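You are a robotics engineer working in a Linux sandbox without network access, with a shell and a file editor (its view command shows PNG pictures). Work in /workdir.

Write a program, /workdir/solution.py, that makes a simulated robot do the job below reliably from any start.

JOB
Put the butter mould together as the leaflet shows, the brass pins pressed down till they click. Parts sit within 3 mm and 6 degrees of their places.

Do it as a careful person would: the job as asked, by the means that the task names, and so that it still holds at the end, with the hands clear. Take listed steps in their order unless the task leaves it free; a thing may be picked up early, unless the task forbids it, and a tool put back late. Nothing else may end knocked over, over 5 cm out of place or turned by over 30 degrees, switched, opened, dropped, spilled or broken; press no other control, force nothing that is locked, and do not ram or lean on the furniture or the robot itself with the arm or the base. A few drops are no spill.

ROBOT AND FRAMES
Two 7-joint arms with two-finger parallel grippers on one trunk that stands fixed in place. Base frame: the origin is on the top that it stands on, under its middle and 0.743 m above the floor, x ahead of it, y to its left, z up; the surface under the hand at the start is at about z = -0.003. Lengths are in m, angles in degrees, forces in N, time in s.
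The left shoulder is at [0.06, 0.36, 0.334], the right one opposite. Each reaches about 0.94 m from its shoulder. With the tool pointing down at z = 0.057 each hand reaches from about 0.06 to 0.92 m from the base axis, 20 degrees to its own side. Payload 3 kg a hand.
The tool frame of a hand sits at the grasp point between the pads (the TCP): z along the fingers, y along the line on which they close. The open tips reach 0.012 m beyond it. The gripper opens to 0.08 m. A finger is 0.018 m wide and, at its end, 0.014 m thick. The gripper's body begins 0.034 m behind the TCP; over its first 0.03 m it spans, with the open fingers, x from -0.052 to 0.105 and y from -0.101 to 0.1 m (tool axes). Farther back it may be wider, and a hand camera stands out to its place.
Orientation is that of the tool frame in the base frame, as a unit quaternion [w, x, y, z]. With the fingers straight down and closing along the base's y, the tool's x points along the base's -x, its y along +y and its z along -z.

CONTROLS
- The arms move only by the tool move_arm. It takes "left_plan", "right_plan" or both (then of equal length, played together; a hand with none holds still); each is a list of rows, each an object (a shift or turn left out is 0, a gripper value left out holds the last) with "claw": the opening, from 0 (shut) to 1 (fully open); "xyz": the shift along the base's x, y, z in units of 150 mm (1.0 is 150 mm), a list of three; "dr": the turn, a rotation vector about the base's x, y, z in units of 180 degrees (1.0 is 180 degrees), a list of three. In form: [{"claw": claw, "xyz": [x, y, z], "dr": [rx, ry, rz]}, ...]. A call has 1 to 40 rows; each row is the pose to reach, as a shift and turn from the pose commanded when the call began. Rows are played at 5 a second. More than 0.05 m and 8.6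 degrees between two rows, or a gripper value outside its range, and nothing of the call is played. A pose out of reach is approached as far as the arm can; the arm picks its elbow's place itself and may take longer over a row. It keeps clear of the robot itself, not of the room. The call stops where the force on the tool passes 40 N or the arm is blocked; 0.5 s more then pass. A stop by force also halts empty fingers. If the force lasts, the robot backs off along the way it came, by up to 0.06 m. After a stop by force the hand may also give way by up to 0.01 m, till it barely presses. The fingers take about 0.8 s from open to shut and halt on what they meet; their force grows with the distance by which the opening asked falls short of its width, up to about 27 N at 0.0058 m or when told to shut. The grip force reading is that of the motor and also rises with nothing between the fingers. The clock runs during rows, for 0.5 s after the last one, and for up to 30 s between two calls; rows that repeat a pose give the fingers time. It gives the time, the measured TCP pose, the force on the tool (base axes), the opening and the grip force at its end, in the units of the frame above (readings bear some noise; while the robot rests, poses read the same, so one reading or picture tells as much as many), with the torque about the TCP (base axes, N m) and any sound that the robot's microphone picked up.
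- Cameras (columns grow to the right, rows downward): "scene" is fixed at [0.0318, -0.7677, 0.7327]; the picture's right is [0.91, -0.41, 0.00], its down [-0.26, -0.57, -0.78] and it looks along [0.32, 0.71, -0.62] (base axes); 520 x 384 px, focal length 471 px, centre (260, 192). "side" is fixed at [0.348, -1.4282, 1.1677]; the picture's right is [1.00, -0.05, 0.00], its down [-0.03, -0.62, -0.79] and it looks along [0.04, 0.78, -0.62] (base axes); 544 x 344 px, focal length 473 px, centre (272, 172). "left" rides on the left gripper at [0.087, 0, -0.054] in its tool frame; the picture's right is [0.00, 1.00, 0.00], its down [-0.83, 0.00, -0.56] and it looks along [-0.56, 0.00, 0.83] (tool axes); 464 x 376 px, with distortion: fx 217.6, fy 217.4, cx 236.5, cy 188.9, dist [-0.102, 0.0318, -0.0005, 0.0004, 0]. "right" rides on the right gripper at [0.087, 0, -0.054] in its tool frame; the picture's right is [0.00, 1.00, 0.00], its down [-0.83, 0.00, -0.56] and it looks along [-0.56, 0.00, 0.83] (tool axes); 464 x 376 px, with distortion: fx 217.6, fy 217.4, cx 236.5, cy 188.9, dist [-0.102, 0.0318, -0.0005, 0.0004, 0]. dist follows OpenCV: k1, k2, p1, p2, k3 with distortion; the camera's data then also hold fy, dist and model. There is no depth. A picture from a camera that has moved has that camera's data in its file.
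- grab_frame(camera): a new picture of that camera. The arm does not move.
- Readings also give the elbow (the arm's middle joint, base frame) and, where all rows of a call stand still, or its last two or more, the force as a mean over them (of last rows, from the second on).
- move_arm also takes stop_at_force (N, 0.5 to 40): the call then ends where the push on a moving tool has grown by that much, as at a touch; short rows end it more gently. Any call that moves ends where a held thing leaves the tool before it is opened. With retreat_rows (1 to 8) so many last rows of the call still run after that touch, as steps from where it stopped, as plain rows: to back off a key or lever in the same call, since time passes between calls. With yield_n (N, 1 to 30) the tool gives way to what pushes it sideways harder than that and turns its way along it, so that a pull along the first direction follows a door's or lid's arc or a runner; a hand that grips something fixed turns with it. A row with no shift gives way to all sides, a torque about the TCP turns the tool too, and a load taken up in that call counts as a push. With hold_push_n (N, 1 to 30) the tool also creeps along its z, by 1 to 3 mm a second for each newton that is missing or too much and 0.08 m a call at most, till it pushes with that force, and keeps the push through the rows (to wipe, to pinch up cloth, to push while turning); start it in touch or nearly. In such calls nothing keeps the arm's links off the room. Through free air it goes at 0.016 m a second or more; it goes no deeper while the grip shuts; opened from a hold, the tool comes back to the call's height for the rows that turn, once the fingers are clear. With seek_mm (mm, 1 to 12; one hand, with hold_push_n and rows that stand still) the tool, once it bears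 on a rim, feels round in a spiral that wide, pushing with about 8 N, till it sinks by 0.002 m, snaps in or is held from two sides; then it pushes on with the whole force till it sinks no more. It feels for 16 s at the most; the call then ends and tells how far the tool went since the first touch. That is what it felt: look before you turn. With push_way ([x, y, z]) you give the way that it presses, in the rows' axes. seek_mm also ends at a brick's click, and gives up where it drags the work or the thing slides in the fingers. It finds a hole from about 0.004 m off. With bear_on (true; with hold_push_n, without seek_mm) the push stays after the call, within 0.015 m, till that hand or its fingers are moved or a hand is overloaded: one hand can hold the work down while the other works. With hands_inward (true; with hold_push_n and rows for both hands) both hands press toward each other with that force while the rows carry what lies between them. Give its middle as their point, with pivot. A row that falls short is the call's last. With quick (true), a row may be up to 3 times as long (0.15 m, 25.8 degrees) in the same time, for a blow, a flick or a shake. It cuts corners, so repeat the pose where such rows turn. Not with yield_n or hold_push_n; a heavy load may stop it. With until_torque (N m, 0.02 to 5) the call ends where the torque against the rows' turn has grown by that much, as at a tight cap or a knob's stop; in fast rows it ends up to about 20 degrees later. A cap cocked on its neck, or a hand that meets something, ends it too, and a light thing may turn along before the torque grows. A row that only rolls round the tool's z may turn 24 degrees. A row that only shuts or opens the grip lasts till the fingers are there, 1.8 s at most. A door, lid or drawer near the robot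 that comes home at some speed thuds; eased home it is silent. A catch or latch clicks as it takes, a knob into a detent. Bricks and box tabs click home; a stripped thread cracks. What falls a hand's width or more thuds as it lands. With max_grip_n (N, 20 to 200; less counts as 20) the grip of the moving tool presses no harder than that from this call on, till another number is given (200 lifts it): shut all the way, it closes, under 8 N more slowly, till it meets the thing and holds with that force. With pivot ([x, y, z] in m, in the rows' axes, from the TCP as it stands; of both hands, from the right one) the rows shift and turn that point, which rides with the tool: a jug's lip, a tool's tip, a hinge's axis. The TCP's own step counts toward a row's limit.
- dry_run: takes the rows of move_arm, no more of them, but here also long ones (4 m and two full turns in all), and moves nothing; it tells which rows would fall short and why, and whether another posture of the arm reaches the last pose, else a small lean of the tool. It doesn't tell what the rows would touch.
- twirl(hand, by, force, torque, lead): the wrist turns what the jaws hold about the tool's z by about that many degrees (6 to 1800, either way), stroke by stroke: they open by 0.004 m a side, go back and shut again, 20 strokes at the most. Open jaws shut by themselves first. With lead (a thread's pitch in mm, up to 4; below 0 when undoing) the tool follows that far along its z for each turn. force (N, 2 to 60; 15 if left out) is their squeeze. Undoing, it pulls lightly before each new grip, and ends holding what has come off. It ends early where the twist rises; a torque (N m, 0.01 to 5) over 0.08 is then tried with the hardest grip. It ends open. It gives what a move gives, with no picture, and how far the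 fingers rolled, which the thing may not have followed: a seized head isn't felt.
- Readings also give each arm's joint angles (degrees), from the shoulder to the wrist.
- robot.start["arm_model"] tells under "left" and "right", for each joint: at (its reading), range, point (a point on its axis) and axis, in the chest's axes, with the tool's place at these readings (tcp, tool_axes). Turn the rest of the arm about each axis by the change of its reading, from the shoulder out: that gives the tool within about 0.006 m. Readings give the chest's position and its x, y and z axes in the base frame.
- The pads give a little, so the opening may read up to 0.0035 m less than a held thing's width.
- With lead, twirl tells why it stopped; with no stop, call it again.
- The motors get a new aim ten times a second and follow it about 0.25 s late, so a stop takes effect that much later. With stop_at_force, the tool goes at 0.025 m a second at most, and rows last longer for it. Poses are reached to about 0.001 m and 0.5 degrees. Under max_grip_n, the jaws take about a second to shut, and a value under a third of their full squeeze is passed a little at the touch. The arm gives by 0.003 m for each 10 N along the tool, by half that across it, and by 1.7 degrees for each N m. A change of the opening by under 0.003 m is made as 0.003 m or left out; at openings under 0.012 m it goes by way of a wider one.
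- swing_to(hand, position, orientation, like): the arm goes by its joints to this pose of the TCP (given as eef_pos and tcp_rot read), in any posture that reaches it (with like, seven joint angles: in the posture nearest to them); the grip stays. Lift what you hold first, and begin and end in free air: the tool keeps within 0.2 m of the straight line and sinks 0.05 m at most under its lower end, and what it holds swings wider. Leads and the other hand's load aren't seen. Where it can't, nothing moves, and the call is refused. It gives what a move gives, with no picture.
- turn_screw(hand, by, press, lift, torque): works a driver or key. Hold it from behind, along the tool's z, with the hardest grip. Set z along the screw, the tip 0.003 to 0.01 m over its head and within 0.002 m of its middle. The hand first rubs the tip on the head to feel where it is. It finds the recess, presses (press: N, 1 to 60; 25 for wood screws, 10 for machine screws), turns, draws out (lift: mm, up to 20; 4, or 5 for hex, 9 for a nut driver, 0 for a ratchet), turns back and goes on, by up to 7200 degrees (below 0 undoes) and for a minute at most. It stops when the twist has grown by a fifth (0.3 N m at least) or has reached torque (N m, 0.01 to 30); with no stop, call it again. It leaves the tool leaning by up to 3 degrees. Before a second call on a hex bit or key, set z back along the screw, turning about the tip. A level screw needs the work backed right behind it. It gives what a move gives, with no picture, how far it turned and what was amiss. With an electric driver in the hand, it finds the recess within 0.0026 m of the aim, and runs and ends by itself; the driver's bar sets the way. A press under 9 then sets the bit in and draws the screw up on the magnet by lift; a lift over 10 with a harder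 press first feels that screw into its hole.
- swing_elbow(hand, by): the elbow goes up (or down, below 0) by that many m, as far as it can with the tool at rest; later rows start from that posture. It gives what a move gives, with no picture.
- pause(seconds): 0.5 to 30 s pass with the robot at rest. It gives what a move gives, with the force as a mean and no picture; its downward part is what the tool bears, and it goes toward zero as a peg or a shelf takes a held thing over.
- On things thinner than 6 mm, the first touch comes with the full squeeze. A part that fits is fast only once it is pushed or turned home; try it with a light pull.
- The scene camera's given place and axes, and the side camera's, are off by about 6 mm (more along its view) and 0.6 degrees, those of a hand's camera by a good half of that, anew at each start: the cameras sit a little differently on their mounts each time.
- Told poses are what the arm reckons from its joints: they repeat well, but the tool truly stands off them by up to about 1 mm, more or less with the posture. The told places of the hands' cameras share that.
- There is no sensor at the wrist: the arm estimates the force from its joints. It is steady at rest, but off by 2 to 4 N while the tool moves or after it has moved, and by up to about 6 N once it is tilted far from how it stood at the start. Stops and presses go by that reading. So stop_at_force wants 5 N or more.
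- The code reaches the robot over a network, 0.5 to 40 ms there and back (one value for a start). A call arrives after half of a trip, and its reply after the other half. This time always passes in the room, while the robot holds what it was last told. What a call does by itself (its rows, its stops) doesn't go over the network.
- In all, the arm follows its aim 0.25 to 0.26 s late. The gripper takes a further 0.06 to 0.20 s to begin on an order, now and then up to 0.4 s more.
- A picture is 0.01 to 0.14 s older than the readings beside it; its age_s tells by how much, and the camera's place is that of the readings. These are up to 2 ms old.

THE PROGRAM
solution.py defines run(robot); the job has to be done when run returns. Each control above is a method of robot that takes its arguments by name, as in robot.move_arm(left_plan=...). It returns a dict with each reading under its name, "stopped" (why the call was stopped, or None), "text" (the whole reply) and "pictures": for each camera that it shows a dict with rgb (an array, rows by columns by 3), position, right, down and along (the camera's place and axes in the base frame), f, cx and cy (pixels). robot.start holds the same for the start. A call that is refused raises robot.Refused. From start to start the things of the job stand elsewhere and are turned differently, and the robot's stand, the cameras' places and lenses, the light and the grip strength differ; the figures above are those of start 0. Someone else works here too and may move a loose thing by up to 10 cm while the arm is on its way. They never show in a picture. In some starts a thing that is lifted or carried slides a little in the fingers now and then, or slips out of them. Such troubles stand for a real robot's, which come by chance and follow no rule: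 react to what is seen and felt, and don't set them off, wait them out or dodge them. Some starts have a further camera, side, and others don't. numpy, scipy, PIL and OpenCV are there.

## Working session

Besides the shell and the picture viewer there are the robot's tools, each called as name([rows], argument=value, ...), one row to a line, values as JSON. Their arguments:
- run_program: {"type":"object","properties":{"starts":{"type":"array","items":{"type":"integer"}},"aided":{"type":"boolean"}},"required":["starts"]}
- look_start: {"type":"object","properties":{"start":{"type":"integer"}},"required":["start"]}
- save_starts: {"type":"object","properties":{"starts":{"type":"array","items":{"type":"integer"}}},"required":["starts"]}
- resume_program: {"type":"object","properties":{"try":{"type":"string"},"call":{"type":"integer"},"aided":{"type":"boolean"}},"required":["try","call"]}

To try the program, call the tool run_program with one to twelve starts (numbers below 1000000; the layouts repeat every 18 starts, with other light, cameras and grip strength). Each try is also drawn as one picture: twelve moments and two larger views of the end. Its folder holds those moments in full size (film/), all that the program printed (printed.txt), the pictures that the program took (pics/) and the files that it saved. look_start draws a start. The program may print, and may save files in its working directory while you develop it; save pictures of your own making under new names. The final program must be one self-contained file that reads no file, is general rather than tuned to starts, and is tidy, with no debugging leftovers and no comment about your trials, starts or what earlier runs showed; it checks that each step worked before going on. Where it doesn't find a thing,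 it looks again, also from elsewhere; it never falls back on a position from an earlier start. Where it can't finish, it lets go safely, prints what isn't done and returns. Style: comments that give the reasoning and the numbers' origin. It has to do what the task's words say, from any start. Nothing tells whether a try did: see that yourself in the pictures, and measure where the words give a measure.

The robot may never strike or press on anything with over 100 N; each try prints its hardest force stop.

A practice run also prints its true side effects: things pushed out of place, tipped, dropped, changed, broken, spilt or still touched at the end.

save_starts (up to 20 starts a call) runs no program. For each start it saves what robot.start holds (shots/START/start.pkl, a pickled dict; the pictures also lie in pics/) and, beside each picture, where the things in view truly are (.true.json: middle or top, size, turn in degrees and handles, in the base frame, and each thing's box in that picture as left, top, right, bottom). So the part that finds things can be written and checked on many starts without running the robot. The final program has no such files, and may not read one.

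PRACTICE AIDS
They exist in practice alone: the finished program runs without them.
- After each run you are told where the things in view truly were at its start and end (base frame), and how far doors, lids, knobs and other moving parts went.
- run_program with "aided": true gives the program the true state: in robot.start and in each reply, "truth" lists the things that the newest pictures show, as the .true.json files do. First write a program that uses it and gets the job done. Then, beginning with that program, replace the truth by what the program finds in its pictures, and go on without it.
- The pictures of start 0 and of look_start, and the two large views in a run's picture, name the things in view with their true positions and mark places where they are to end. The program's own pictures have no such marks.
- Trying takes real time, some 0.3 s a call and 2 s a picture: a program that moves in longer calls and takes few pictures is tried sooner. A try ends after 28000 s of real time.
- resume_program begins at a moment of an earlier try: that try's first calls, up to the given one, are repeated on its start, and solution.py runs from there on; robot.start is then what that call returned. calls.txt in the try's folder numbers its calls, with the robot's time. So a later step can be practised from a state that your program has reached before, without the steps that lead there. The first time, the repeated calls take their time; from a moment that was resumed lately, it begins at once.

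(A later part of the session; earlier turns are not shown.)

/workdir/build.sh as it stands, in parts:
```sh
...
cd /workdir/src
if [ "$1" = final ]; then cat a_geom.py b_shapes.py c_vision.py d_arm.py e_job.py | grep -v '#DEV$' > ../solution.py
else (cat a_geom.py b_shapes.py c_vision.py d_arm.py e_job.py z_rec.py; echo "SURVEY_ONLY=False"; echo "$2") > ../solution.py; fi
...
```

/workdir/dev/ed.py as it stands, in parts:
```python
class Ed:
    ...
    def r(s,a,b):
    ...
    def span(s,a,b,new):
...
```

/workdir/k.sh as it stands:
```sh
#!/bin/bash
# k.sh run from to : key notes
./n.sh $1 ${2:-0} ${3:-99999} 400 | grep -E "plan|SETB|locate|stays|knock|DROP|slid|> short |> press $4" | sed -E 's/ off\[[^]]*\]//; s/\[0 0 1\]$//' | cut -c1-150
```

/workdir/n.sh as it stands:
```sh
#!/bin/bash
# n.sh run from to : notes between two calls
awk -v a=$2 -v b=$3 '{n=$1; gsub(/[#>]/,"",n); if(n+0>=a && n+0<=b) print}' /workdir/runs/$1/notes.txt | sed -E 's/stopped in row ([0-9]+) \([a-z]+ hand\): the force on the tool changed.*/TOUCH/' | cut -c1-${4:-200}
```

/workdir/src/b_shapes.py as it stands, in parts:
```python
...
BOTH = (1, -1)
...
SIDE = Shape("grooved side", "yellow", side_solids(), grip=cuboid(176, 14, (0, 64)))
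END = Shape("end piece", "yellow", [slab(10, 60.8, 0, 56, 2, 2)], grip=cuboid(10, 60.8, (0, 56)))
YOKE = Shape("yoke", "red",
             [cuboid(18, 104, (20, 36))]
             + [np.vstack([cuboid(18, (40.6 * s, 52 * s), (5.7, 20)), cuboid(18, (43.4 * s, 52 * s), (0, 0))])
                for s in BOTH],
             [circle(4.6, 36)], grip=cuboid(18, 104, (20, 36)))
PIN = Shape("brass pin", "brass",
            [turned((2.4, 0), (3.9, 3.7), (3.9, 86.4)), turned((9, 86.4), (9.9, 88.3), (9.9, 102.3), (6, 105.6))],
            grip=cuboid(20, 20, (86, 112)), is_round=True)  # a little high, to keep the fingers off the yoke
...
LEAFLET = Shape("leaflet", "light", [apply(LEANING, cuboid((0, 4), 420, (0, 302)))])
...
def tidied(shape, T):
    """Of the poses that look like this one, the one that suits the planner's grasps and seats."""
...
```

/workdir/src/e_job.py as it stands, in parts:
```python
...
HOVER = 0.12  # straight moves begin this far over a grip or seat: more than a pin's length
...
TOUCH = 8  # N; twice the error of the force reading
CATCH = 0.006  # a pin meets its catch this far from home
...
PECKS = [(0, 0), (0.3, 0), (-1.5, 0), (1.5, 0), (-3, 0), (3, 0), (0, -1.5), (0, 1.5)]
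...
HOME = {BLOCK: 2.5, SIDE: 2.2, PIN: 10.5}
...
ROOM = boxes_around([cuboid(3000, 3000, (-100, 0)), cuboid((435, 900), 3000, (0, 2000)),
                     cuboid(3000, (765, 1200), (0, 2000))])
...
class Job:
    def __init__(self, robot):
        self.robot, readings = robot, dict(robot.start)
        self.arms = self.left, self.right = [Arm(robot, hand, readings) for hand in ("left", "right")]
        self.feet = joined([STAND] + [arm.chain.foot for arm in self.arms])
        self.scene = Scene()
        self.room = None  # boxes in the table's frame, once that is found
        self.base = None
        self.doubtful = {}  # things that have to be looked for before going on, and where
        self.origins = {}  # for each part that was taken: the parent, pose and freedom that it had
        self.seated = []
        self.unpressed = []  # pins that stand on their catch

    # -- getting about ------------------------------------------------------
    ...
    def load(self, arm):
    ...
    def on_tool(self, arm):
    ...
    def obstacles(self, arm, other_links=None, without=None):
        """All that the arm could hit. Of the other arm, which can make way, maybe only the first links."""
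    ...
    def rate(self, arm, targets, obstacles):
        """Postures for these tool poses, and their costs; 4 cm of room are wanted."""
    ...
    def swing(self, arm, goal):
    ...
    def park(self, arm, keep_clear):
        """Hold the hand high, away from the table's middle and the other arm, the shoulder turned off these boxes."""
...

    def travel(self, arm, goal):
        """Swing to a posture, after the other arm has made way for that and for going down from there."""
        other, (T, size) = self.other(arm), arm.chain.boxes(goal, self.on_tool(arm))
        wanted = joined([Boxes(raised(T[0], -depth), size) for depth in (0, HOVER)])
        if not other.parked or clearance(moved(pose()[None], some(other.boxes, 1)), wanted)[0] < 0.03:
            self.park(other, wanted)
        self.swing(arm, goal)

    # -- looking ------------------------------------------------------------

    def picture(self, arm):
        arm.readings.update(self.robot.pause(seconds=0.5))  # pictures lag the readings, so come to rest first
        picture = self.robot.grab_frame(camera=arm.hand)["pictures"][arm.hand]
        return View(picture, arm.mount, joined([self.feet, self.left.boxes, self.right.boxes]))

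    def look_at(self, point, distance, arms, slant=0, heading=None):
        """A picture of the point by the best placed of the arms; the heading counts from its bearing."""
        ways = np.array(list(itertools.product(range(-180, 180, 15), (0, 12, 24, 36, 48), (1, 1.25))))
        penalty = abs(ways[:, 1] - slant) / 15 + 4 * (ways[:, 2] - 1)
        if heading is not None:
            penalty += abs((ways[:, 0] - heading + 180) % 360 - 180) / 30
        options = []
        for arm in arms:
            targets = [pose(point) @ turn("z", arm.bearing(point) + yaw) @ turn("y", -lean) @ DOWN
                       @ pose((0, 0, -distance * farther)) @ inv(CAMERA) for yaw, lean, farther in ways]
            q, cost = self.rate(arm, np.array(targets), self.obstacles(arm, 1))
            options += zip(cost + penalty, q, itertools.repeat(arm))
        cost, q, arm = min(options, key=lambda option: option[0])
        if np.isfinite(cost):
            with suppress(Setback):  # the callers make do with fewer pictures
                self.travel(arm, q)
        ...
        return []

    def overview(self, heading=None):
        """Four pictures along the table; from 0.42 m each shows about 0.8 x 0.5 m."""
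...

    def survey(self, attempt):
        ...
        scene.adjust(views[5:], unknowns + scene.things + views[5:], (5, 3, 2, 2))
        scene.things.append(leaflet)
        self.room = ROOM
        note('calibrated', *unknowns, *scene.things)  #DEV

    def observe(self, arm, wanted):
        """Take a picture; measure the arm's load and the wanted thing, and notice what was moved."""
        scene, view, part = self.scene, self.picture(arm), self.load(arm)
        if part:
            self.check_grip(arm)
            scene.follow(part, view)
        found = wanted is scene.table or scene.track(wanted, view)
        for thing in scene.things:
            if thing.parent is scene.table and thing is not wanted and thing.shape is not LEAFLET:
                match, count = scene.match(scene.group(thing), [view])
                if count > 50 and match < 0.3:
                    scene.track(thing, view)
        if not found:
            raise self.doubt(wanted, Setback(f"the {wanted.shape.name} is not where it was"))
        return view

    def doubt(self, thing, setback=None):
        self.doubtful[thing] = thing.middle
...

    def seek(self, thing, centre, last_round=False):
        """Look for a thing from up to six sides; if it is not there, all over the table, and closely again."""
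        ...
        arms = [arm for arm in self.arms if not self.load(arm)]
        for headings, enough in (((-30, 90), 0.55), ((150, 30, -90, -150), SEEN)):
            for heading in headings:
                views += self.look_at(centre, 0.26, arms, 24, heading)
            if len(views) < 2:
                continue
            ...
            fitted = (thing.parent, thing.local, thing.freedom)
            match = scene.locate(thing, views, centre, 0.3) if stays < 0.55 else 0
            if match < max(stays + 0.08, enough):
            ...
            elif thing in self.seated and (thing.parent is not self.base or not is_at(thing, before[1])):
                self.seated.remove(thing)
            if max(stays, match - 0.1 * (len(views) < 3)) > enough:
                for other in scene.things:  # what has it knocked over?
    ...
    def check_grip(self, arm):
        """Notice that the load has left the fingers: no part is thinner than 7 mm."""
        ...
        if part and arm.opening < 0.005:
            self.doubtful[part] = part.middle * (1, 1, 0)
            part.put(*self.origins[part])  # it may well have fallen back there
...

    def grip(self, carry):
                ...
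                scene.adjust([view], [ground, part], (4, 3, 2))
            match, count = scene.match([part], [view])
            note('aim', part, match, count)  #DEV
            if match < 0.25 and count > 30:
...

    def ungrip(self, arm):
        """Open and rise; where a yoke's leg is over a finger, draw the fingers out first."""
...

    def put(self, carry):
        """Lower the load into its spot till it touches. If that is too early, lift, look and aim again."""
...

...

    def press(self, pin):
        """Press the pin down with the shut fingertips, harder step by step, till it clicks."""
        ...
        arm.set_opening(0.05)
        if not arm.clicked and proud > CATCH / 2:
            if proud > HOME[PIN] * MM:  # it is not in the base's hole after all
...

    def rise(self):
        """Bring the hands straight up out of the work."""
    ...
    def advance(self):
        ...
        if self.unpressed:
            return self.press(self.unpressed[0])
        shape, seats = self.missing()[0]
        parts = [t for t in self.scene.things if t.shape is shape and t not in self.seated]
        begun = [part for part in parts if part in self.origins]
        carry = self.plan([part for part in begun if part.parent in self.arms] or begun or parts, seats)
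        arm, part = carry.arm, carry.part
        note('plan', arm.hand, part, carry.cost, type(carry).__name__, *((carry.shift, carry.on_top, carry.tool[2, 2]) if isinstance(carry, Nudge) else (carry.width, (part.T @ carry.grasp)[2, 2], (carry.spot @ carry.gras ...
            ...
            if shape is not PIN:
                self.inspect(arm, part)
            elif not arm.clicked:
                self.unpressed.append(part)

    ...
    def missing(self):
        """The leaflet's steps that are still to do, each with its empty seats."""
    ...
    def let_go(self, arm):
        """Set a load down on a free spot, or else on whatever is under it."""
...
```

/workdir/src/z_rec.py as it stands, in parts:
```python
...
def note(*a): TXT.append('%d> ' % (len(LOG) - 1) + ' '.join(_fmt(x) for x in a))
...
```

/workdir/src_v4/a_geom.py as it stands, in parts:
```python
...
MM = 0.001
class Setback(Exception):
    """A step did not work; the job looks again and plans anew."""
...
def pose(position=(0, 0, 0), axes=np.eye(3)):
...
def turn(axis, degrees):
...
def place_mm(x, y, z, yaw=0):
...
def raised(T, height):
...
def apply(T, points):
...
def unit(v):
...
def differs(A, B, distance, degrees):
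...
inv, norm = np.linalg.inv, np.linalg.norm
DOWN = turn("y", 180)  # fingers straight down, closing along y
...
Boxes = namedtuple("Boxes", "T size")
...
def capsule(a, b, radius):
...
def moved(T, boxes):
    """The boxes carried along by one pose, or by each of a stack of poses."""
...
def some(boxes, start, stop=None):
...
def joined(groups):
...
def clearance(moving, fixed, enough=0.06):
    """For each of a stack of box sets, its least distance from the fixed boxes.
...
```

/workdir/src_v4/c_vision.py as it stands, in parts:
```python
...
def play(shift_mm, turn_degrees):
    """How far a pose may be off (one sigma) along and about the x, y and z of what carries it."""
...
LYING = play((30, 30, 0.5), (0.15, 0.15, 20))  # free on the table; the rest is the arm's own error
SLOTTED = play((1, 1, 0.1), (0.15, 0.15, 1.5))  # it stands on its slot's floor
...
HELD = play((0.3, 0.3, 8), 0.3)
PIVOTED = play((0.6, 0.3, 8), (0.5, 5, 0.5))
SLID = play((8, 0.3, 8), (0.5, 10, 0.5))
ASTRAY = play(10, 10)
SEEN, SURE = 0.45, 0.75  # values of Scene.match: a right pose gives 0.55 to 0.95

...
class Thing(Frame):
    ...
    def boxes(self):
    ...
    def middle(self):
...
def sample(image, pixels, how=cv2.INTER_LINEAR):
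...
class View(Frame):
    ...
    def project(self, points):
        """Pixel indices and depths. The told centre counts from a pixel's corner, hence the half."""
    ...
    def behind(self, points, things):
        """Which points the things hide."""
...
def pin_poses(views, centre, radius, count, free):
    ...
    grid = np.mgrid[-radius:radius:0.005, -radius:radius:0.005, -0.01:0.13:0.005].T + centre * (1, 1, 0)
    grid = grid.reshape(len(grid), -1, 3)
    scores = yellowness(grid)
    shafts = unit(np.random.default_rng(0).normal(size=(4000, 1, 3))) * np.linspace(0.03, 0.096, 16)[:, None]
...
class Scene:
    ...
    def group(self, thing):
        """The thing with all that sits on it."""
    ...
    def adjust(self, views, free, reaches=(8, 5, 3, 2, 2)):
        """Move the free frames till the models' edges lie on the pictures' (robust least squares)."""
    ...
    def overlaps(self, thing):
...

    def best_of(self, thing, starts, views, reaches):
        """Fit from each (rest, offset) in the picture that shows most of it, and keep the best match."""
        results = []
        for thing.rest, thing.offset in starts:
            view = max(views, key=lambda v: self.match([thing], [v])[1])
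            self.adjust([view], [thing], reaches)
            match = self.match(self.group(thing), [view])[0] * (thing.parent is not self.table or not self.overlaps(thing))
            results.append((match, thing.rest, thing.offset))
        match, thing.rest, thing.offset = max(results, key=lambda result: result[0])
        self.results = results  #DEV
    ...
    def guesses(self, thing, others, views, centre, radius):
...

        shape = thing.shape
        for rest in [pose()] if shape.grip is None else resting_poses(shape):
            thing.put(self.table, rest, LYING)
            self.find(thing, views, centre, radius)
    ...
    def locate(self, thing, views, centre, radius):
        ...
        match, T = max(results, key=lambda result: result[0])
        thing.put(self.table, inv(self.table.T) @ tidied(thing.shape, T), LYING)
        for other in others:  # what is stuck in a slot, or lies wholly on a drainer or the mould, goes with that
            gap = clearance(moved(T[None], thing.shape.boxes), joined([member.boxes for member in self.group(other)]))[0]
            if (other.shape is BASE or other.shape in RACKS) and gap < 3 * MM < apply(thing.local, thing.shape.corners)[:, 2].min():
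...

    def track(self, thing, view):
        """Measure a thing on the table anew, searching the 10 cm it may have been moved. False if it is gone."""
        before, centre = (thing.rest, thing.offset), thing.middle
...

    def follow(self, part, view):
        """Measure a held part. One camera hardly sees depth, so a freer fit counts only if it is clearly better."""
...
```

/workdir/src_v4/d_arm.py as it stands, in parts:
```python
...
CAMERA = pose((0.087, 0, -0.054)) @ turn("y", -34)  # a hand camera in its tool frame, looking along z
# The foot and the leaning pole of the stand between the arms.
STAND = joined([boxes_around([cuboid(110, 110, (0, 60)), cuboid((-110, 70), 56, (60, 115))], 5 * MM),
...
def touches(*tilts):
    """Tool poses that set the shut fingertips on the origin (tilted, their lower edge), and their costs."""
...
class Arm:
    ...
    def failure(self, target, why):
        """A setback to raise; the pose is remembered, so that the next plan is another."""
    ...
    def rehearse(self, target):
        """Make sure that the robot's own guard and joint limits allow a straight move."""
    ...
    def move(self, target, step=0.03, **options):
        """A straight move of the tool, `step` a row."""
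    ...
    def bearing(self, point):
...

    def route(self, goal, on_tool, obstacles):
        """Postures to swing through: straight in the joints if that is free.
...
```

```bash
cd /workdir/dev && cat > /tmp/e1.py <<'EOF'
from ed import Ed
with Ed('c_vision.py') as e:
    e.r('''    grid = grid.reshape(len(grid), -1, 3)
''','''    grid = np.concatenate(grid)
''')
    e.r('''    def best_of(self, thing, starts, views, reaches):
        """Fit from each (rest, offset) in the picture that shows most of it, and keep the best match."""
        results = []
        for thing.rest, thing.offset in starts:
            view = max(views, key=lambda v: self.match([thing], [v])[1])
            self.adjust([view], [thing], reaches)
            match = self.match(self.group(thing), [view])[0] * (thing.parent is not self.table or not self.overlaps(thing))
            results.append((match, thing.rest, thing.offset))
''','''    def best_of(self, thing, starts, views, reaches, count=1):
        """Fit from each (rest, offset) in the pictures that show most of it, and keep the best match."""
        results = []
        for thing.rest, thing.offset in starts:
            best = sorted(views, key=lambda view: -self.match([thing], [view])[1])[:count]
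            self.adjust(best, [thing], reaches)
            possible = thing.parent is not self.table or not self.overlaps(thing)
            results.append((possible * self.match(self.group(thing), best)[0], thing.rest, thing.offset))
''')
    e.r('''        shape = thing.shape
        for rest in [pose()]''','''        shape = thing.shape
        yield thing.T, LYING  # it may only have been shoved
        for rest in [pose()]''')
    e.r('''        thing.put(self.table, inv(self.table.T) @ tidied(thing.shape, T), LYING)
''','''        thing.put(self.table, inv(self.table.T) @ tidied(thing.shape, T), LYING)
        self.check_grooves(thing, views)
''')
    e.r('''    def track(self, thing, view):
''','''    def check_grooves(self, side, views):
        """Turn a side's model round if the grooves show on its other face; its outline hardly tells.

        A groove is 30 % or more darker than the wood next to it, while the grain varies by 5 %.
        """
        if side.shape is not SIDE:
            return
        others, votes = [other for other in self.things if other is not side], 0
        for view, face, end in itertools.product(views, BOTH, BOTH):
            places = [(7, z, (0, face, 0)) for z in (12, 32, 52)] + [(4.5, 32 + 32 * up, (0, 0, up)) for up in BOTH]
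            for y, z, normal in places:
                line = apply(side.T, np.array([(end * x, face * y, z) for x in range(47, 75)]) * MM)
                pixels, depth = view.project(line)
                if (unit(view.T[:3, 3] - line[0]) @ side.T[:3, :3] @ normal > 0.3
                        and (sample(view.free_depth, pixels[None]) > depth).all()
                        and not view.behind(line, others).any()):
                    light = np.log(sample(view.image[..., 0], pixels[None])[0] + 10)
                    dip = min(light[:4].mean(), light[-4:].mean()) - light[7:-7].min()
                    votes += face * (np.clip(dip, 0, 0.3) - 0.15)
        note('grooves', votes)  #DEV
        if votes < -0.2:
            side.put(side.parent, side.local @ turn("z", 180), side.freedom)

    def track(self, thing, view):
''')
    e.span('    def follow(self, part, view):', None, '''    def follow(self, part, views):
        """Measure a held part; returns the match.

        A single picture hardly shows depth, so there a freer fit counts only if it is clearly better.
        """
        level = Rotation.align_vectors([(0, 1, 0), part.parent.T[2, :3]], np.eye(3)[1:], [np.inf, 1])[0].as_matrix()
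        part.put(part.parent, part.local, HELD, pose(axes=level))

        def fit(freedom, *starts):
            part.freedom = freedom
            starts = [(part.rest, play((x, 0, z), (0, pitch, 0))) for x, z, pitch in itertools.product(*starts)]
            return self.best_of(part, starts, views, (4, 3, 2) if freedom is HELD else (6, 4, 3, 2), 2), part.offset

        match, offset = fit(HELD, [0], (0, -4, -8, -13, 4), [0])
        pivoted = fit(PIVOTED, [0], (0, offset[2] / MM), (0, -3, 3, -9, 9))
        note('held', len(views), part, pivoted[0], match, offset[2] * 1e3)  #DEV
        chance = 0.1 * (part.shape in (END, PIN) and len(views) == 1)  # those two are seen edge-on
        if pivoted[0] > match + chance:
            match, offset = pivoted
        if match < GOOD:
            slid = fit(SLID, (0, -8, 8), (0, -10, -20), (0, -15, 15, -30, 30))
            note('slid', part, slid[0])  #DEV
            if slid[0] > match + 0.2 / len(views):
                match, offset = slid
        part.offset = offset
        return match
''')
    e.r('SEEN, SURE = 0.45, 0.75','SEEN, GOOD, SURE = 0.45, 0.55, 0.75')
with Ed('e_job.py') as e:
    e.span('    def travel(self, arm, goal):','    # -- looking','''    def make_way(self, arm, goal):
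        """Get the other arm out of the way of this posture, and of going down from there."""
        other, (T, size) = self.other(arm), arm.chain.boxes(goal, self.on_tool(arm))
        wanted = joined([Boxes(raised(T[0], -depth), size) for depth in (0, HOVER)])
        if not other.parked or clearance(moved(pose()[None], some(other.boxes, 1)), wanted)[0] < 0.03:
            self.park(other, wanted)

    def travel(self, arm, goal):
        self.make_way(arm, goal)
        self.swing(arm, goal)

''')
    e.span('        ways = np.array(list(itertools.product(range(-180, 180, 15)','        cost, q, arm = min(options','''        penalty = abs(STANCES[:, 1] - slant) / 15 + 4 * (STANCES[:, 2] - 1)
        if heading is not None:
            penalty += abs((STANCES[:, 0] - heading + 180) % 360 - 180) / 30
        options = []
        for arm in arms:
            q, cost = self.rate(arm, arm.stances(point, distance), self.obstacles(arm, 1))
            options += zip(cost + penalty, q, itertools.repeat(arm))
''')
    e.r('''    def overview(self, heading=None):''','''    def look_across(self, arm):
        """A picture of the arm's load by the other hand, as nearly as may be along the line that the fingers close on.

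        It shows what their own camera hardly can: how the part has pivoted between them.
        """
        other, part = self.other(arm), self.load(arm)
        point = apply(part.T, part.shape.middle / 2)
        targets = other.stances(point, 0.2)
        q, cost = self.rate(other, targets, self.obstacles(other))
        cost += 8 * (1 - abs((targets @ CAMERA)[:, :3, 2] @ arm.T[:3, 1]))
        sights = moved(targets @ CAMERA, capsule((0, 0, 0), (0, 0, 0.2), 5 * MM))
        cost[clearance(sights, arm.boxes) < 0] += 8
        views = []
        if np.isfinite(cost.min()):
            with suppress(Setback):
                self.swing(other, q[cost.argmin()])
                views.append(self.picture(other))
            self.make_way(arm, arm.joints)
        return views

    def overview(self, heading=None):''')
    e.r('''        scene.things.append(leaflet)
        self.room = ROOM
''','''        scene.things.append(leaflet)
        for thing in scene.things:
            scene.check_grooves(thing, views[5:])
        self.room = ROOM
''')
    e.span('    def observe(self, arm, wanted):','    def doubt(','''    def observe(self, arm, wanted):
        """Take a picture; measure the arm's load and the wanted thing, and notice what was moved."""
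        scene, view, part = self.scene, self.picture(arm), self.load(arm)
        if part:
            self.check_grip(arm)
            scene.follow(part, [view])
        found = wanted is scene.table or scene.track(wanted, view)
        for thing in scene.things:
            if thing.parent is scene.table and thing is not wanted and thing.shape is not LEAFLET:
                match, count = scene.match(scene.group(thing), [view])
                if count > 50 and match < 0.3:
                    scene.track(thing, view)
        if not found:
            raise self.doubt(wanted, Setback(f"the {wanted.shape.name} is not where it was"))
        return view

''')
    e.r('''            for heading in headings:
                views += self.look_at(centre, 0.26, arms, 24, heading)
''','''            for heading in headings:  # the angles vary, so that a second search sees more than the first
                views += self.look_at(centre, 0.26, arms, 24, heading + self.chance.uniform(-15, 15))
''')
    e.r("(((-30, 90), 0.55),","(((-30, 90), GOOD),")
    e.r("if stays < 0.55 else 0","if stays < GOOD else 0")
    e.r('''                self.seated.remove(thing)
            if max''','''                self.unseat(thing)
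            if max''')
    e.r('''    def seek(self, thing, centre, last_round=False):''','''    def unseat(self, part):
        self.seated.remove(part)
        self.unpressed.discard(part)

    def seek(self, thing, centre, last_round=False):''')
    e.r('''        self.unpressed = []  # pins that stand on their catch
''','''        self.unpressed = set()  # pins that stand on their catch
        self.chance = np.random.default_rng(0)
''')
    e.r("self.doubtful[part] = part.middle * (1, 1, 0)","self.doubtful[part] = np.r_[part.middle[:2], 0.04]  # about half the mould's height")
    e.r('''            match, count = scene.match([part], [view])
            note('aim\'''','''            scene.check_grooves(part, [view])
            match, count = scene.match([part], [view])
            note('aim\'''')
    e.span('    def put(self, carry):','    def press(','''    def aim(self, arm, view, again):
        """Settle how the load hangs over the mould, by a second picture if one will not do, and check the mould."""
        scene, part, views = self.scene, self.load(arm), [view]
        if again or arm.T[2, 2] > -0.7 or scene.match([part], views)[0] < GOOD:
            views += self.look_across(arm)
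            self.check_grip(arm)
            scene.adjust(views, [self.base] + views[1:], (4, 3, 2))
            scene.follow(part, views)
            note('across', len(views), part, self.base, views[-1], views[-1].T[:3, 2] @ arm.T[:3, 1], scene.match([part], views[-1:]))  #DEV
        self.inspect(views)
        if self.doubtful:
            raise Setback("a part of the mould seems to have moved")

    def lead_in(self, part, spot):
        """Poses, in the seat's frame, that a part passes on its way home. The last is 4 mm too deep."""
        if part.shape is SIDE:
            # One end first: that end, 8 mm lower than the other, dips in with 2 mm
            # to spare and slides up to the slot's end, which lines up the other.
            return [place_mm(x, 0, 6.3) @ turn("y", 2.7) for x in (-2, 0.8)] + [place_mm(0.6, 0, -4)]
        if part.shape is PIN:
            # Through the yoke's hole, where that is; then the pin draws the loose yoke over the base's hole.
            holes = [(inv(spot) @ yoke.local)[:2, 3] / MM for yoke in self.seated if yoke.shape is YOKE]
            return [place_mm(*min(holes, key=norm), z) for z in (90, 62)] + [place_mm(0, 0, z) for z in (30, -4)]
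        return [place_mm(0, 0, -4)]

    def put(self, carry):
        """Lower the load into its spot till it touches. If that is too early, lift, look and aim again."""
        arm, part, support, spot = carry.arm, carry.part, carry.support, carry.spot
        planned, seating = support.T, support is self.base
        self.travel(arm, carry.end)

        def over(height, lead=pose()):
            T = raised(support.T @ spot @ lead @ inv(part.local), height)
            return pose(np.cross(T[:3, 1], (0, 0, along * MM)) + T[:3, 1] * across * MM) @ T

        heights = np.arange(0.006, HOVER, 0.002)
        rising = moved(np.array([raised(support.T @ spot, h) for h in heights]), part.shape.boxes)
        entry = heights[np.argmax(clearance(rising, self.obstacles(arm, 0)) > 5 * MM)]
        for attempt, (along, across) in enumerate(PECKS[:1] + PECKS):
            view = self.observe(arm, support)
            if differs(planned, support.T, 0.012, 5):
                raise Setback("the mould has been moved")
            if attempt and seating:
                self.aim(arm, view, attempt > 1)
            arm.rehearse(over(-4 * MM))
            arm.move(over(entry), 0.005, stop_at_force=2 * TOUCH)
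            if attempt == 0:
                continue  # the deciding picture is the one from just above the spot
            arm.clicked = False
            for target in [over(0, lead) for lead in self.lead_in(part, spot)] if seating else [over(-4 * MM)]:
                arm.move(target, 0.002, stop_at_force=TOUCH)
                if arm.readings["stopped"] and part.shape is PIN:
                    break
            self.check_grip(arm)
            short = (arm.T - over(0))[2, 3]
            note('short', short * 1000, attempt, part)  #DEV
            if short < (HOME.get(part.shape, 6) if seating else 10) * MM:
                part.put(support, spot, SLOTTED if seating else LYING)
                return self.ungrip(arm)
            arm.move(raised(arm.T, entry - short), 0.01)
        raise arm.failure(arm.T, f"did not get the {part.shape.name} into its place")

''')
    e.span('''        if not arm.clicked and proud > CATCH / 2:''','    def rise(','''        if not arm.clicked and abs(proud) > CATCH / 2:
            if not 0 < proud < HOME[PIN] * MM:  # it is not in the base's hole after all
                self.unseat(pin)
                self.doubt(pin)
            raise arm.failure(home, "did not make the pin click")
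        self.unpressed.remove(pin)

    def inspect(self, views, newest=None):
        """Doubt each part of the mould that could be out of place and does not show in it.

        Those are the newest, a side till a yoke holds it, and the yokes, which can slide along the sides.
        """
        yoked = any(part.shape is YOKE for part in self.seated)
        for part in self.seated:
            if part is newest or part.shape is YOKE or (part.shape is SIDE and not yoked):
                self.scene.adjust(views, [part], (5, 3, 2) if part.shape is YOKE else (2, 2))
                match, count = self.scene.match([part], views)
                if part is newest or match < SEEN: note('seat', part, match, count)  #DEV
                if match < SEEN and (count > 30 * len(views) or part is newest):
                    self.doubt(part)

''')
    e.r("return self.press(self.unpressed[0])","return self.press(*self.unpressed)")
    e.r('''        shape, seats = self.missing()[0]
''','''        shape, seats = self.missing()[0]
        for arm in self.arms:
            if self.load(arm) and self.load(arm).shape is not shape:  # an earlier step has come undone
                return self.let_go(arm)
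''')
    e.r("self.inspect(arm, part)","self.inspect([self.observe(arm, self.base)], part)")
    e.r("self.unpressed.append(part)","self.unpressed.add(part)")
with Ed('d_arm.py') as e:
    e.r('''# The foot and the leaning pole''','''# Ways to look at a point: the camera's heading, its slant from the vertical, and a factor on its distance.
STANCES = np.array(list(itertools.product(range(-180, 180, 15), range(0, 61, 12), (1, 1.25))))
# The foot and the leaning pole''')
    e.r('''    def route(self, goal''','''    def stances(self, point, distance):
        """The tool poses for STANCES; headings count from the point's bearing."""
        return np.array([pose(point) @ turn("z", self.bearing(point) + heading) @ turn("y", -slant) @ DOWN
                         @ pose((0, 0, -distance * factor)) for heading, slant, factor in STANCES]) @ inv(CAMERA)

    def route(self, goal''')
EOF
PYTHONPATH=. python /tmp/e1.py; cd ..; sed -i 's/|DROP|/|DROP|across|/' k.sh; ./build.sh dev "$(cat src/x_slips.py; echo 'SEED=0;CHANCE={BLOCK:0,SIDE:.2,END:0,YOKE:0,PIN:1,PRESSER:.3}')"
```

```text
2017 ../solution.py
```

run_program(starts=[12,16,17], aided=true)

```text
start 12: the program ran to its end; ended at 1365 s after 773 calls; force stops 1, the hardest at 40 N; side effects: none; picture: runs/021_start12/film.png
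truly, at the start (base frame, m): butter mould base middle [0.291, -0.032, 0.004], turned 33.0 degrees; carved print block middle [0.417, -0.079, 0.004], turned -142.0 degrees; grooved side middle [0.161, 0.094, 0.033], turned 32.0 degrees; end piece middle [0.156, 0.254, 0.037], turned -39.0 degrees; wooden yoke middle [0.63, -0.427, 0.011], turned 41.0 degrees; grooved side middle [0.196, 0.038, 0.033], turned 32.0 degrees; end piece middle [0.199, 0.219, 0.037], turned -39.0 degrees; wooden yoke middle [0.463, -0.518, 0.011], turned -82.0 degrees; butter presser middle [0.489, -0.289, 0.033], turned 46.0 degrees; brass pin middle [0.212, 0.324, 0.052], turned -39.0 degrees; brass pin middle [0.256, 0.289, 0.052], turned -39.0 degrees; leaflet middle [0.534, 0.083, 0.126], turned -58.0 degrees; short drainer middle [0.202, 0.268, 0.008], turned -39.0 degrees
truly, at the end (base frame, m): butter mould base middle [0.29, -0.032, 0.004], turned 35.0 degrees; carved print block middle [0.29, -0.033, 0.02], turned -145.0 degrees; grooved side middle [0.308, -0.06, 0.039], turned 35.0 degrees; end piece middle [0.24, -0.068, 0.043], turned -145.0 degrees; wooden yoke middle [0.354, 0.013, 0.069], turned 35.0 degrees; grooved side middle [0.271, -0.005, 0.039], turned -145.0 degrees; end piece middle [0.34, 0.002, 0.043], turned 34.0 degrees; wooden yoke middle [0.226, -0.077, 0.069], turned 35.0 degrees; butter presser middle [0.489, -0.289, 0.033], turned 46.0 degrees; brass pin middle [0.235, -0.013, 0.022], turned 136.0 degrees; brass pin middle [0.354, 0.013, 0.054], turned -130.0 degrees
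Setback: the end piece slipped out of the fingers.
Setback: the brass pin slipped out of the fingers.
Setback: the brass pin was not found.
Setback: the brass pin slipped out of the fingers.
Setback: the brass pin was not found.
Setback: no hand can get at the brass pin.
Setback: no hand can get at the brass pin.
Setback: no hand can get at the brass pin.
Setback: no hand can get at the brass pin.
Setback: no hand can get at the brass pin.
Giving up: no hand can get at the brass pin.
Not done: brass pin, presser.
cpu 296 calls 774 pics 138

start 16: the program ran to its end; ended at 811 s after 551 calls; force stops 0; side effects: none; picture: runs/021_start16/film.png
truly, at the start (base frame, m): butter mould base middle [0.223, 0.225, 0.006], turned 77.0 degrees; carved print block middle [0.275, -0.021, 0.006], turned -96.0 degrees; grooved side middle [0.355, 0.462, 0.035], turned 1.0 degrees; end piece middle [0.179, 0.61, 0.039], turned -76.0 degrees; wooden yoke middle [0.458, -0.049, 0.013], turned -136.0 degrees; grooved side middle [0.356, 0.396, 0.035], turned 1.0 degrees; end piece middle [0.192, 0.556, 0.039], turned -76.0 degrees; wooden yoke middle [0.265, -0.169, 0.013], turned 48.0 degrees; butter presser middle [0.409, 0.201, 0.035], turned 56.0 degrees; brass pin middle [0.266, 0.632, 0.054], turned -76.0 degrees; brass pin middle [0.28, 0.578, 0.054], turned -76.0 degrees; leaflet middle [0.598, 0.303, 0.128], turned -88.0 degrees; short drainer middle [0.224, 0.593, 0.01], turned -76.0 degrees
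truly, at the end (base frame, m): butter mould base middle [0.223, 0.224, 0.006], turned 77.0 degrees; carved print block middle [0.223, 0.224, 0.023], turned -103.0 degrees; grooved side middle [0.191, 0.232, 0.041], turned -103.0 degrees; end piece middle [0.209, 0.166, 0.045], turned -103.0 degrees; wooden yoke middle [0.205, 0.149, 0.071], turned -103.0 degrees; grooved side middle [0.255, 0.217, 0.041], turned 77.0 degrees; end piece middle [0.237, 0.284, 0.045], turned -103.0 degrees; wooden yoke middle [0.241, 0.3, 0.071], turned 77.0 degrees; butter presser middle [0.372, 0.129, 0.035], turned 55.0 degrees; brass pin middle [0.24, 0.3, 0.061], turned -49.0 degrees; brass pin middle [0.28, 0.575, 0.054], turned -76.0 degrees
Setback: the grooved side slipped out of the fingers.
Setback: the brass pin slipped out of the fingers.
Setback: the left arm did not get the brass pin into its place.
Setback: the right arm did not get through.
Setback: the right arm did not get through.
Setback: the right arm did not get through.
Setback: the left arm did not get through.
Setback: the left arm did not get through.
Giving up: the left arm did not get through.
Not done: brass pin, presser.
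cpu 140 calls 552 pics 82

start 17: the program ran to its end; ended at 1105 s after 706 calls; force stops 0; side effects: none; picture: runs/021_start17/film.png
truly, at the start (base frame, m): butter mould base middle [0.256, 0.227, 0.004], turned 131.0 degrees; carved print block middle [0.269, 0.009, 0.003], turned -73.0 degrees; grooved side middle [0.341, 0.469, 0.033], turned -14.0 degrees; end piece middle [0.293, 0.627, 0.037], turned -99.0 degrees; wooden yoke middle [0.37, -0.246, 0.011], turned 125.0 degrees; grooved side middle [0.325, 0.405, 0.033], turned -14.0 degrees; end piece middle [0.284, 0.572, 0.037], turned -99.0 degrees; wooden yoke middle [0.442, 0.012, 0.011], turned 1.0 degrees; butter presser middle [0.457, 0.187, 0.033], turned -29.0 degrees; brass pin middle [0.382, 0.612, 0.051], turned -99.0 degrees; brass pin middle [0.372, 0.557, 0.051], turned -99.0 degrees; leaflet middle [0.653, 0.173, 0.125], turned -97.0 degrees; short drainer middle [0.328, 0.593, 0.008], turned -99.0 degrees; long drainer middle [0.333, 0.437, 0.003], turned -104.0 degrees
truly, at the end (base frame, m): butter mould base middle [0.284, 0.258, 0.004], turned 108.0 degrees; carved print block middle [0.284, 0.258, 0.02], turned -72.0 degrees; grooved side middle [0.316, 0.268, 0.039], turned 107.0 degrees; end piece middle [0.303, 0.2, 0.043], turned -72.0 degrees; wooden yoke middle [0.261, 0.333, 0.069], turned 107.0 degrees; grooved side middle [0.253, 0.248, 0.039], turned -73.0 degrees; end piece middle [0.266, 0.316, 0.043], turned 108.0 degrees; wooden yoke middle [0.308, 0.184, 0.069], turned 107.0 degrees; butter presser middle [0.285, 0.258, 0.071], turned 107.0 degrees; brass pin middle [0.308, 0.184, 0.054], turned -118.0 degrees; brass pin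 middle [0.261, 0.332, 0.054], turned -121.0 degrees
Setback: the grooved side slipped out of the fingers.
Setback: the brass pin slipped out of the fingers.
Setback: a part of the mould seems to have moved.
Setback: the brass pin slipped out of the fingers.
The butter mould is put together.
cpu 206 calls 707 pics 109
```

```bash
cd /workdir; ./k.sh 021_start12 150 | grep -v 'short -\?[01]\.' | cut -c1-130 | awk '!/stays/' ; grep 'force on the tool' runs/021_start12/notes.txt | grep -v 'changed' | cut -c1-300
```

```text
163> plan right <end err[-1.7 -0.2 0 -2.6 0]> 0.07 Carry 0.01 -1.00 -1.00 seat [0.06 0 0.022] 
187> short 53.96 1 <end err[-0.6 0.2 0.3 -0.5 1]>
198> across 2 <end err[0.1 0.3 0.4 -0.6 0]> <base off[-1.4 6.8 -0.3 0.2 0 -4.8] err[0.3 0.3 0.1 -0.3 0]> [-0.13 -0.06 0.18 -0 -0.0
206> plan right <end err[-0.1 -0.7 0.6 0.1 0]> 3.85 Carry 0.01 -0.89 -0.89 seat [-0.06 0 0.022] 
224> SETBACK the right arm did not get through
236> locate <end err[2.7 -2.4 -11.5 78.6 118]> 0.33 [0.12 0.14 0.17 0.33]
251> locate <end err[0 0.5 -0.3 -1.3 118]> 0.71 [0.71 0.71 0.71 0.71]
251> plan left <end err[0 0.5 -0.3 -1.3 118]> 6.06 Nudge [-0.021 -0.077 0] True -1.00
265> locate <end err[-0.4 0.7 0.6 78.9 90]> 0.74 [0.12 0.17 0.17 0.74]
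266> plan left <end err[-0.4 0.7 0.6 78.9 90]> 22.95 Carry 0.06 -0.97 -0.97 TABLE [-0.016 -0.096 0.005] [1 0 0]
293> plan left <end err[-1 0.2 0.4 -84.5 90]> 9.98 Carry 0.06 -0.89 -0.45 TABLE [0.09 -0.09 0] 
320> plan left <end err[0.1 0 0.4 -0.5 180]> 0.00 Carry 0.01 -1.00 -1.00 seat [-0.06 0 0.022] 
349> plan right <yoke err[2.9 -2.1 0.4 1.1 0]> 0.05 Carry 0.02 -1.00 -1.00 seat [0.078 0 0.058] 
380> plan right <yoke err[-0.1 0.1 0.4 -0.3 0]> 1.21 Carry 0.02 -1.00 -1.00 seat [-0.078 0 0.058] 
409> plan right <brass err[0.1 -0.5 0 -0.1 0]> 0.01 Carry 0.02 -1.00 -1.00 seat [0.078 0 0.008] 
427> DROP <brass err[1.3 -13.4 128.3 -0.4 11]>
427> SETBACK dev drop
439> locate <brass err[1.2 -6.7 54.9 -7.8 11]> 0.28 [0.18 0.2 0.23 0.28]
454> locate <brass err[-10.7 -5.5 -1.7 9.2 11]> 0.43 [0.06 0.2 0.21 0.43]
472> locate <brass err[-15.2 -9.5 6.1 7.3 11]> 0.20 [0.09 0.17 0.18 0.2]
478> locate <brass err[-26 -12.6 84.3 -11.5 11]> 0.29 [0.23 0.23 0.25 0.29]
496> locate <brass err[-18.2 -8.8 -5.5 -9.9 11]> 0.37 [0.05 0.1 0.33 0.37]
496> SETBACK the brass pin was not found
505> locate <brass err[-97 -124.9 47.3 8.2 11]> 0.59 [0.19 0.37 0.42 0.59]
520> locate <brass err[-13 -4.2 -1.6 6.1 11]> 0.45 [0.06 0.19 0.39 0.45]
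538> locate <brass err[-17.8 -28.1 -4.2 1.5 11]> 0.23 [0.1 0.19 0.21 0.23]
544> locate <brass err[-0.8 -15.6 2.5 -11.4 11]> 0.49 [0.32 0.33 0.33 0.49]
562> locate <brass err[-12.9 -4 -1.3 7.9 11]> 0.47 [0.07 0.1 0.38 0.47]
562> plan right <brass err[-12.9 -4 -1.3 7.9 11]> 0.27 Carry 0.02 -0.99 -1.00 seat [0.078 0 0.008] 
592> short 4.17 1 <brass err[0.9 -0.2 -1.5 14.8 1]>
610> press right True 1.11 [-0 0 -0.118 0 0 2.094]
613> plan right <brass err[-0.4 0.1 0.4 0.2 0]> 1.01 Carry 0.02 -0.97 -0.97 seat [-0.078 0 0.008] 
631> DROP <brass err[-107.8 25.1 144.1 -13.3 1]>
631> SETBACK dev drop
642> locate <brass err[-25.7 -19.7 36.8 -13.8 86]> 0.33 [0 0 0.1 0.33]
663> locate <brass err[-21.6 -19.9 44.8 -13.9 86]> 0.31 [0.05 0.18 0.29 0.31]
680> locate <brass err[-0.8 -0.1 -1.1 13.2 86]> 0.66 [0.06 0.47 0.62 0.66]
689> locate <brass err[15.6 -18.6 -2.3 4.9 1]> 0.20 [0 0 0.2 0.2]
704> locate <brass err[-23.1 -38.4 24.2 8.9 86]> 0.36 [0 0 0.09 0.36]
704> SETBACK the brass pin was not found
713> locate <brass err[-15.9 -14.3 41.2 -2.4 86]> 0.35 [0 0 0.34 0.35]
734> locate <brass err[0 0.5 -0.9 12.5 86]> 0.69 [0.02 0.2 0.67 0.69]
734> plan right <brass err[0 0.5 -0.9 12.5 86]> 23.74 Nudge [-0.014 -0.014 0] False -0.57
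752> plan left <brass err[0.4 0.5 0.6 11.5 86]> 37.03 Nudge [-0.014 -0.014 0] False -0.57
771> SETBACK no hand can get at the brass pin
771> SETBACK no hand can get at the brass pin
771> SETBACK no hand can get at the brass pin
771> SETBACK no hand can get at the brass pin
771> SETBACK no hand can get at the brass pin
771> SETBACK no hand can get at the brass pin
  #257 move l 403.10 [134.9 -132.2 15.1] [27 45 48 129 -65 35 -85] [-0.5 -0.6 0.8] 0.00 stopped in row 20 (left hand): the force on the tool passed its limit at 40 N (the readings are from after the stop); the commanded pose is now the measured one stops so far: 1, the hardest at 40 N | stopped in r
```

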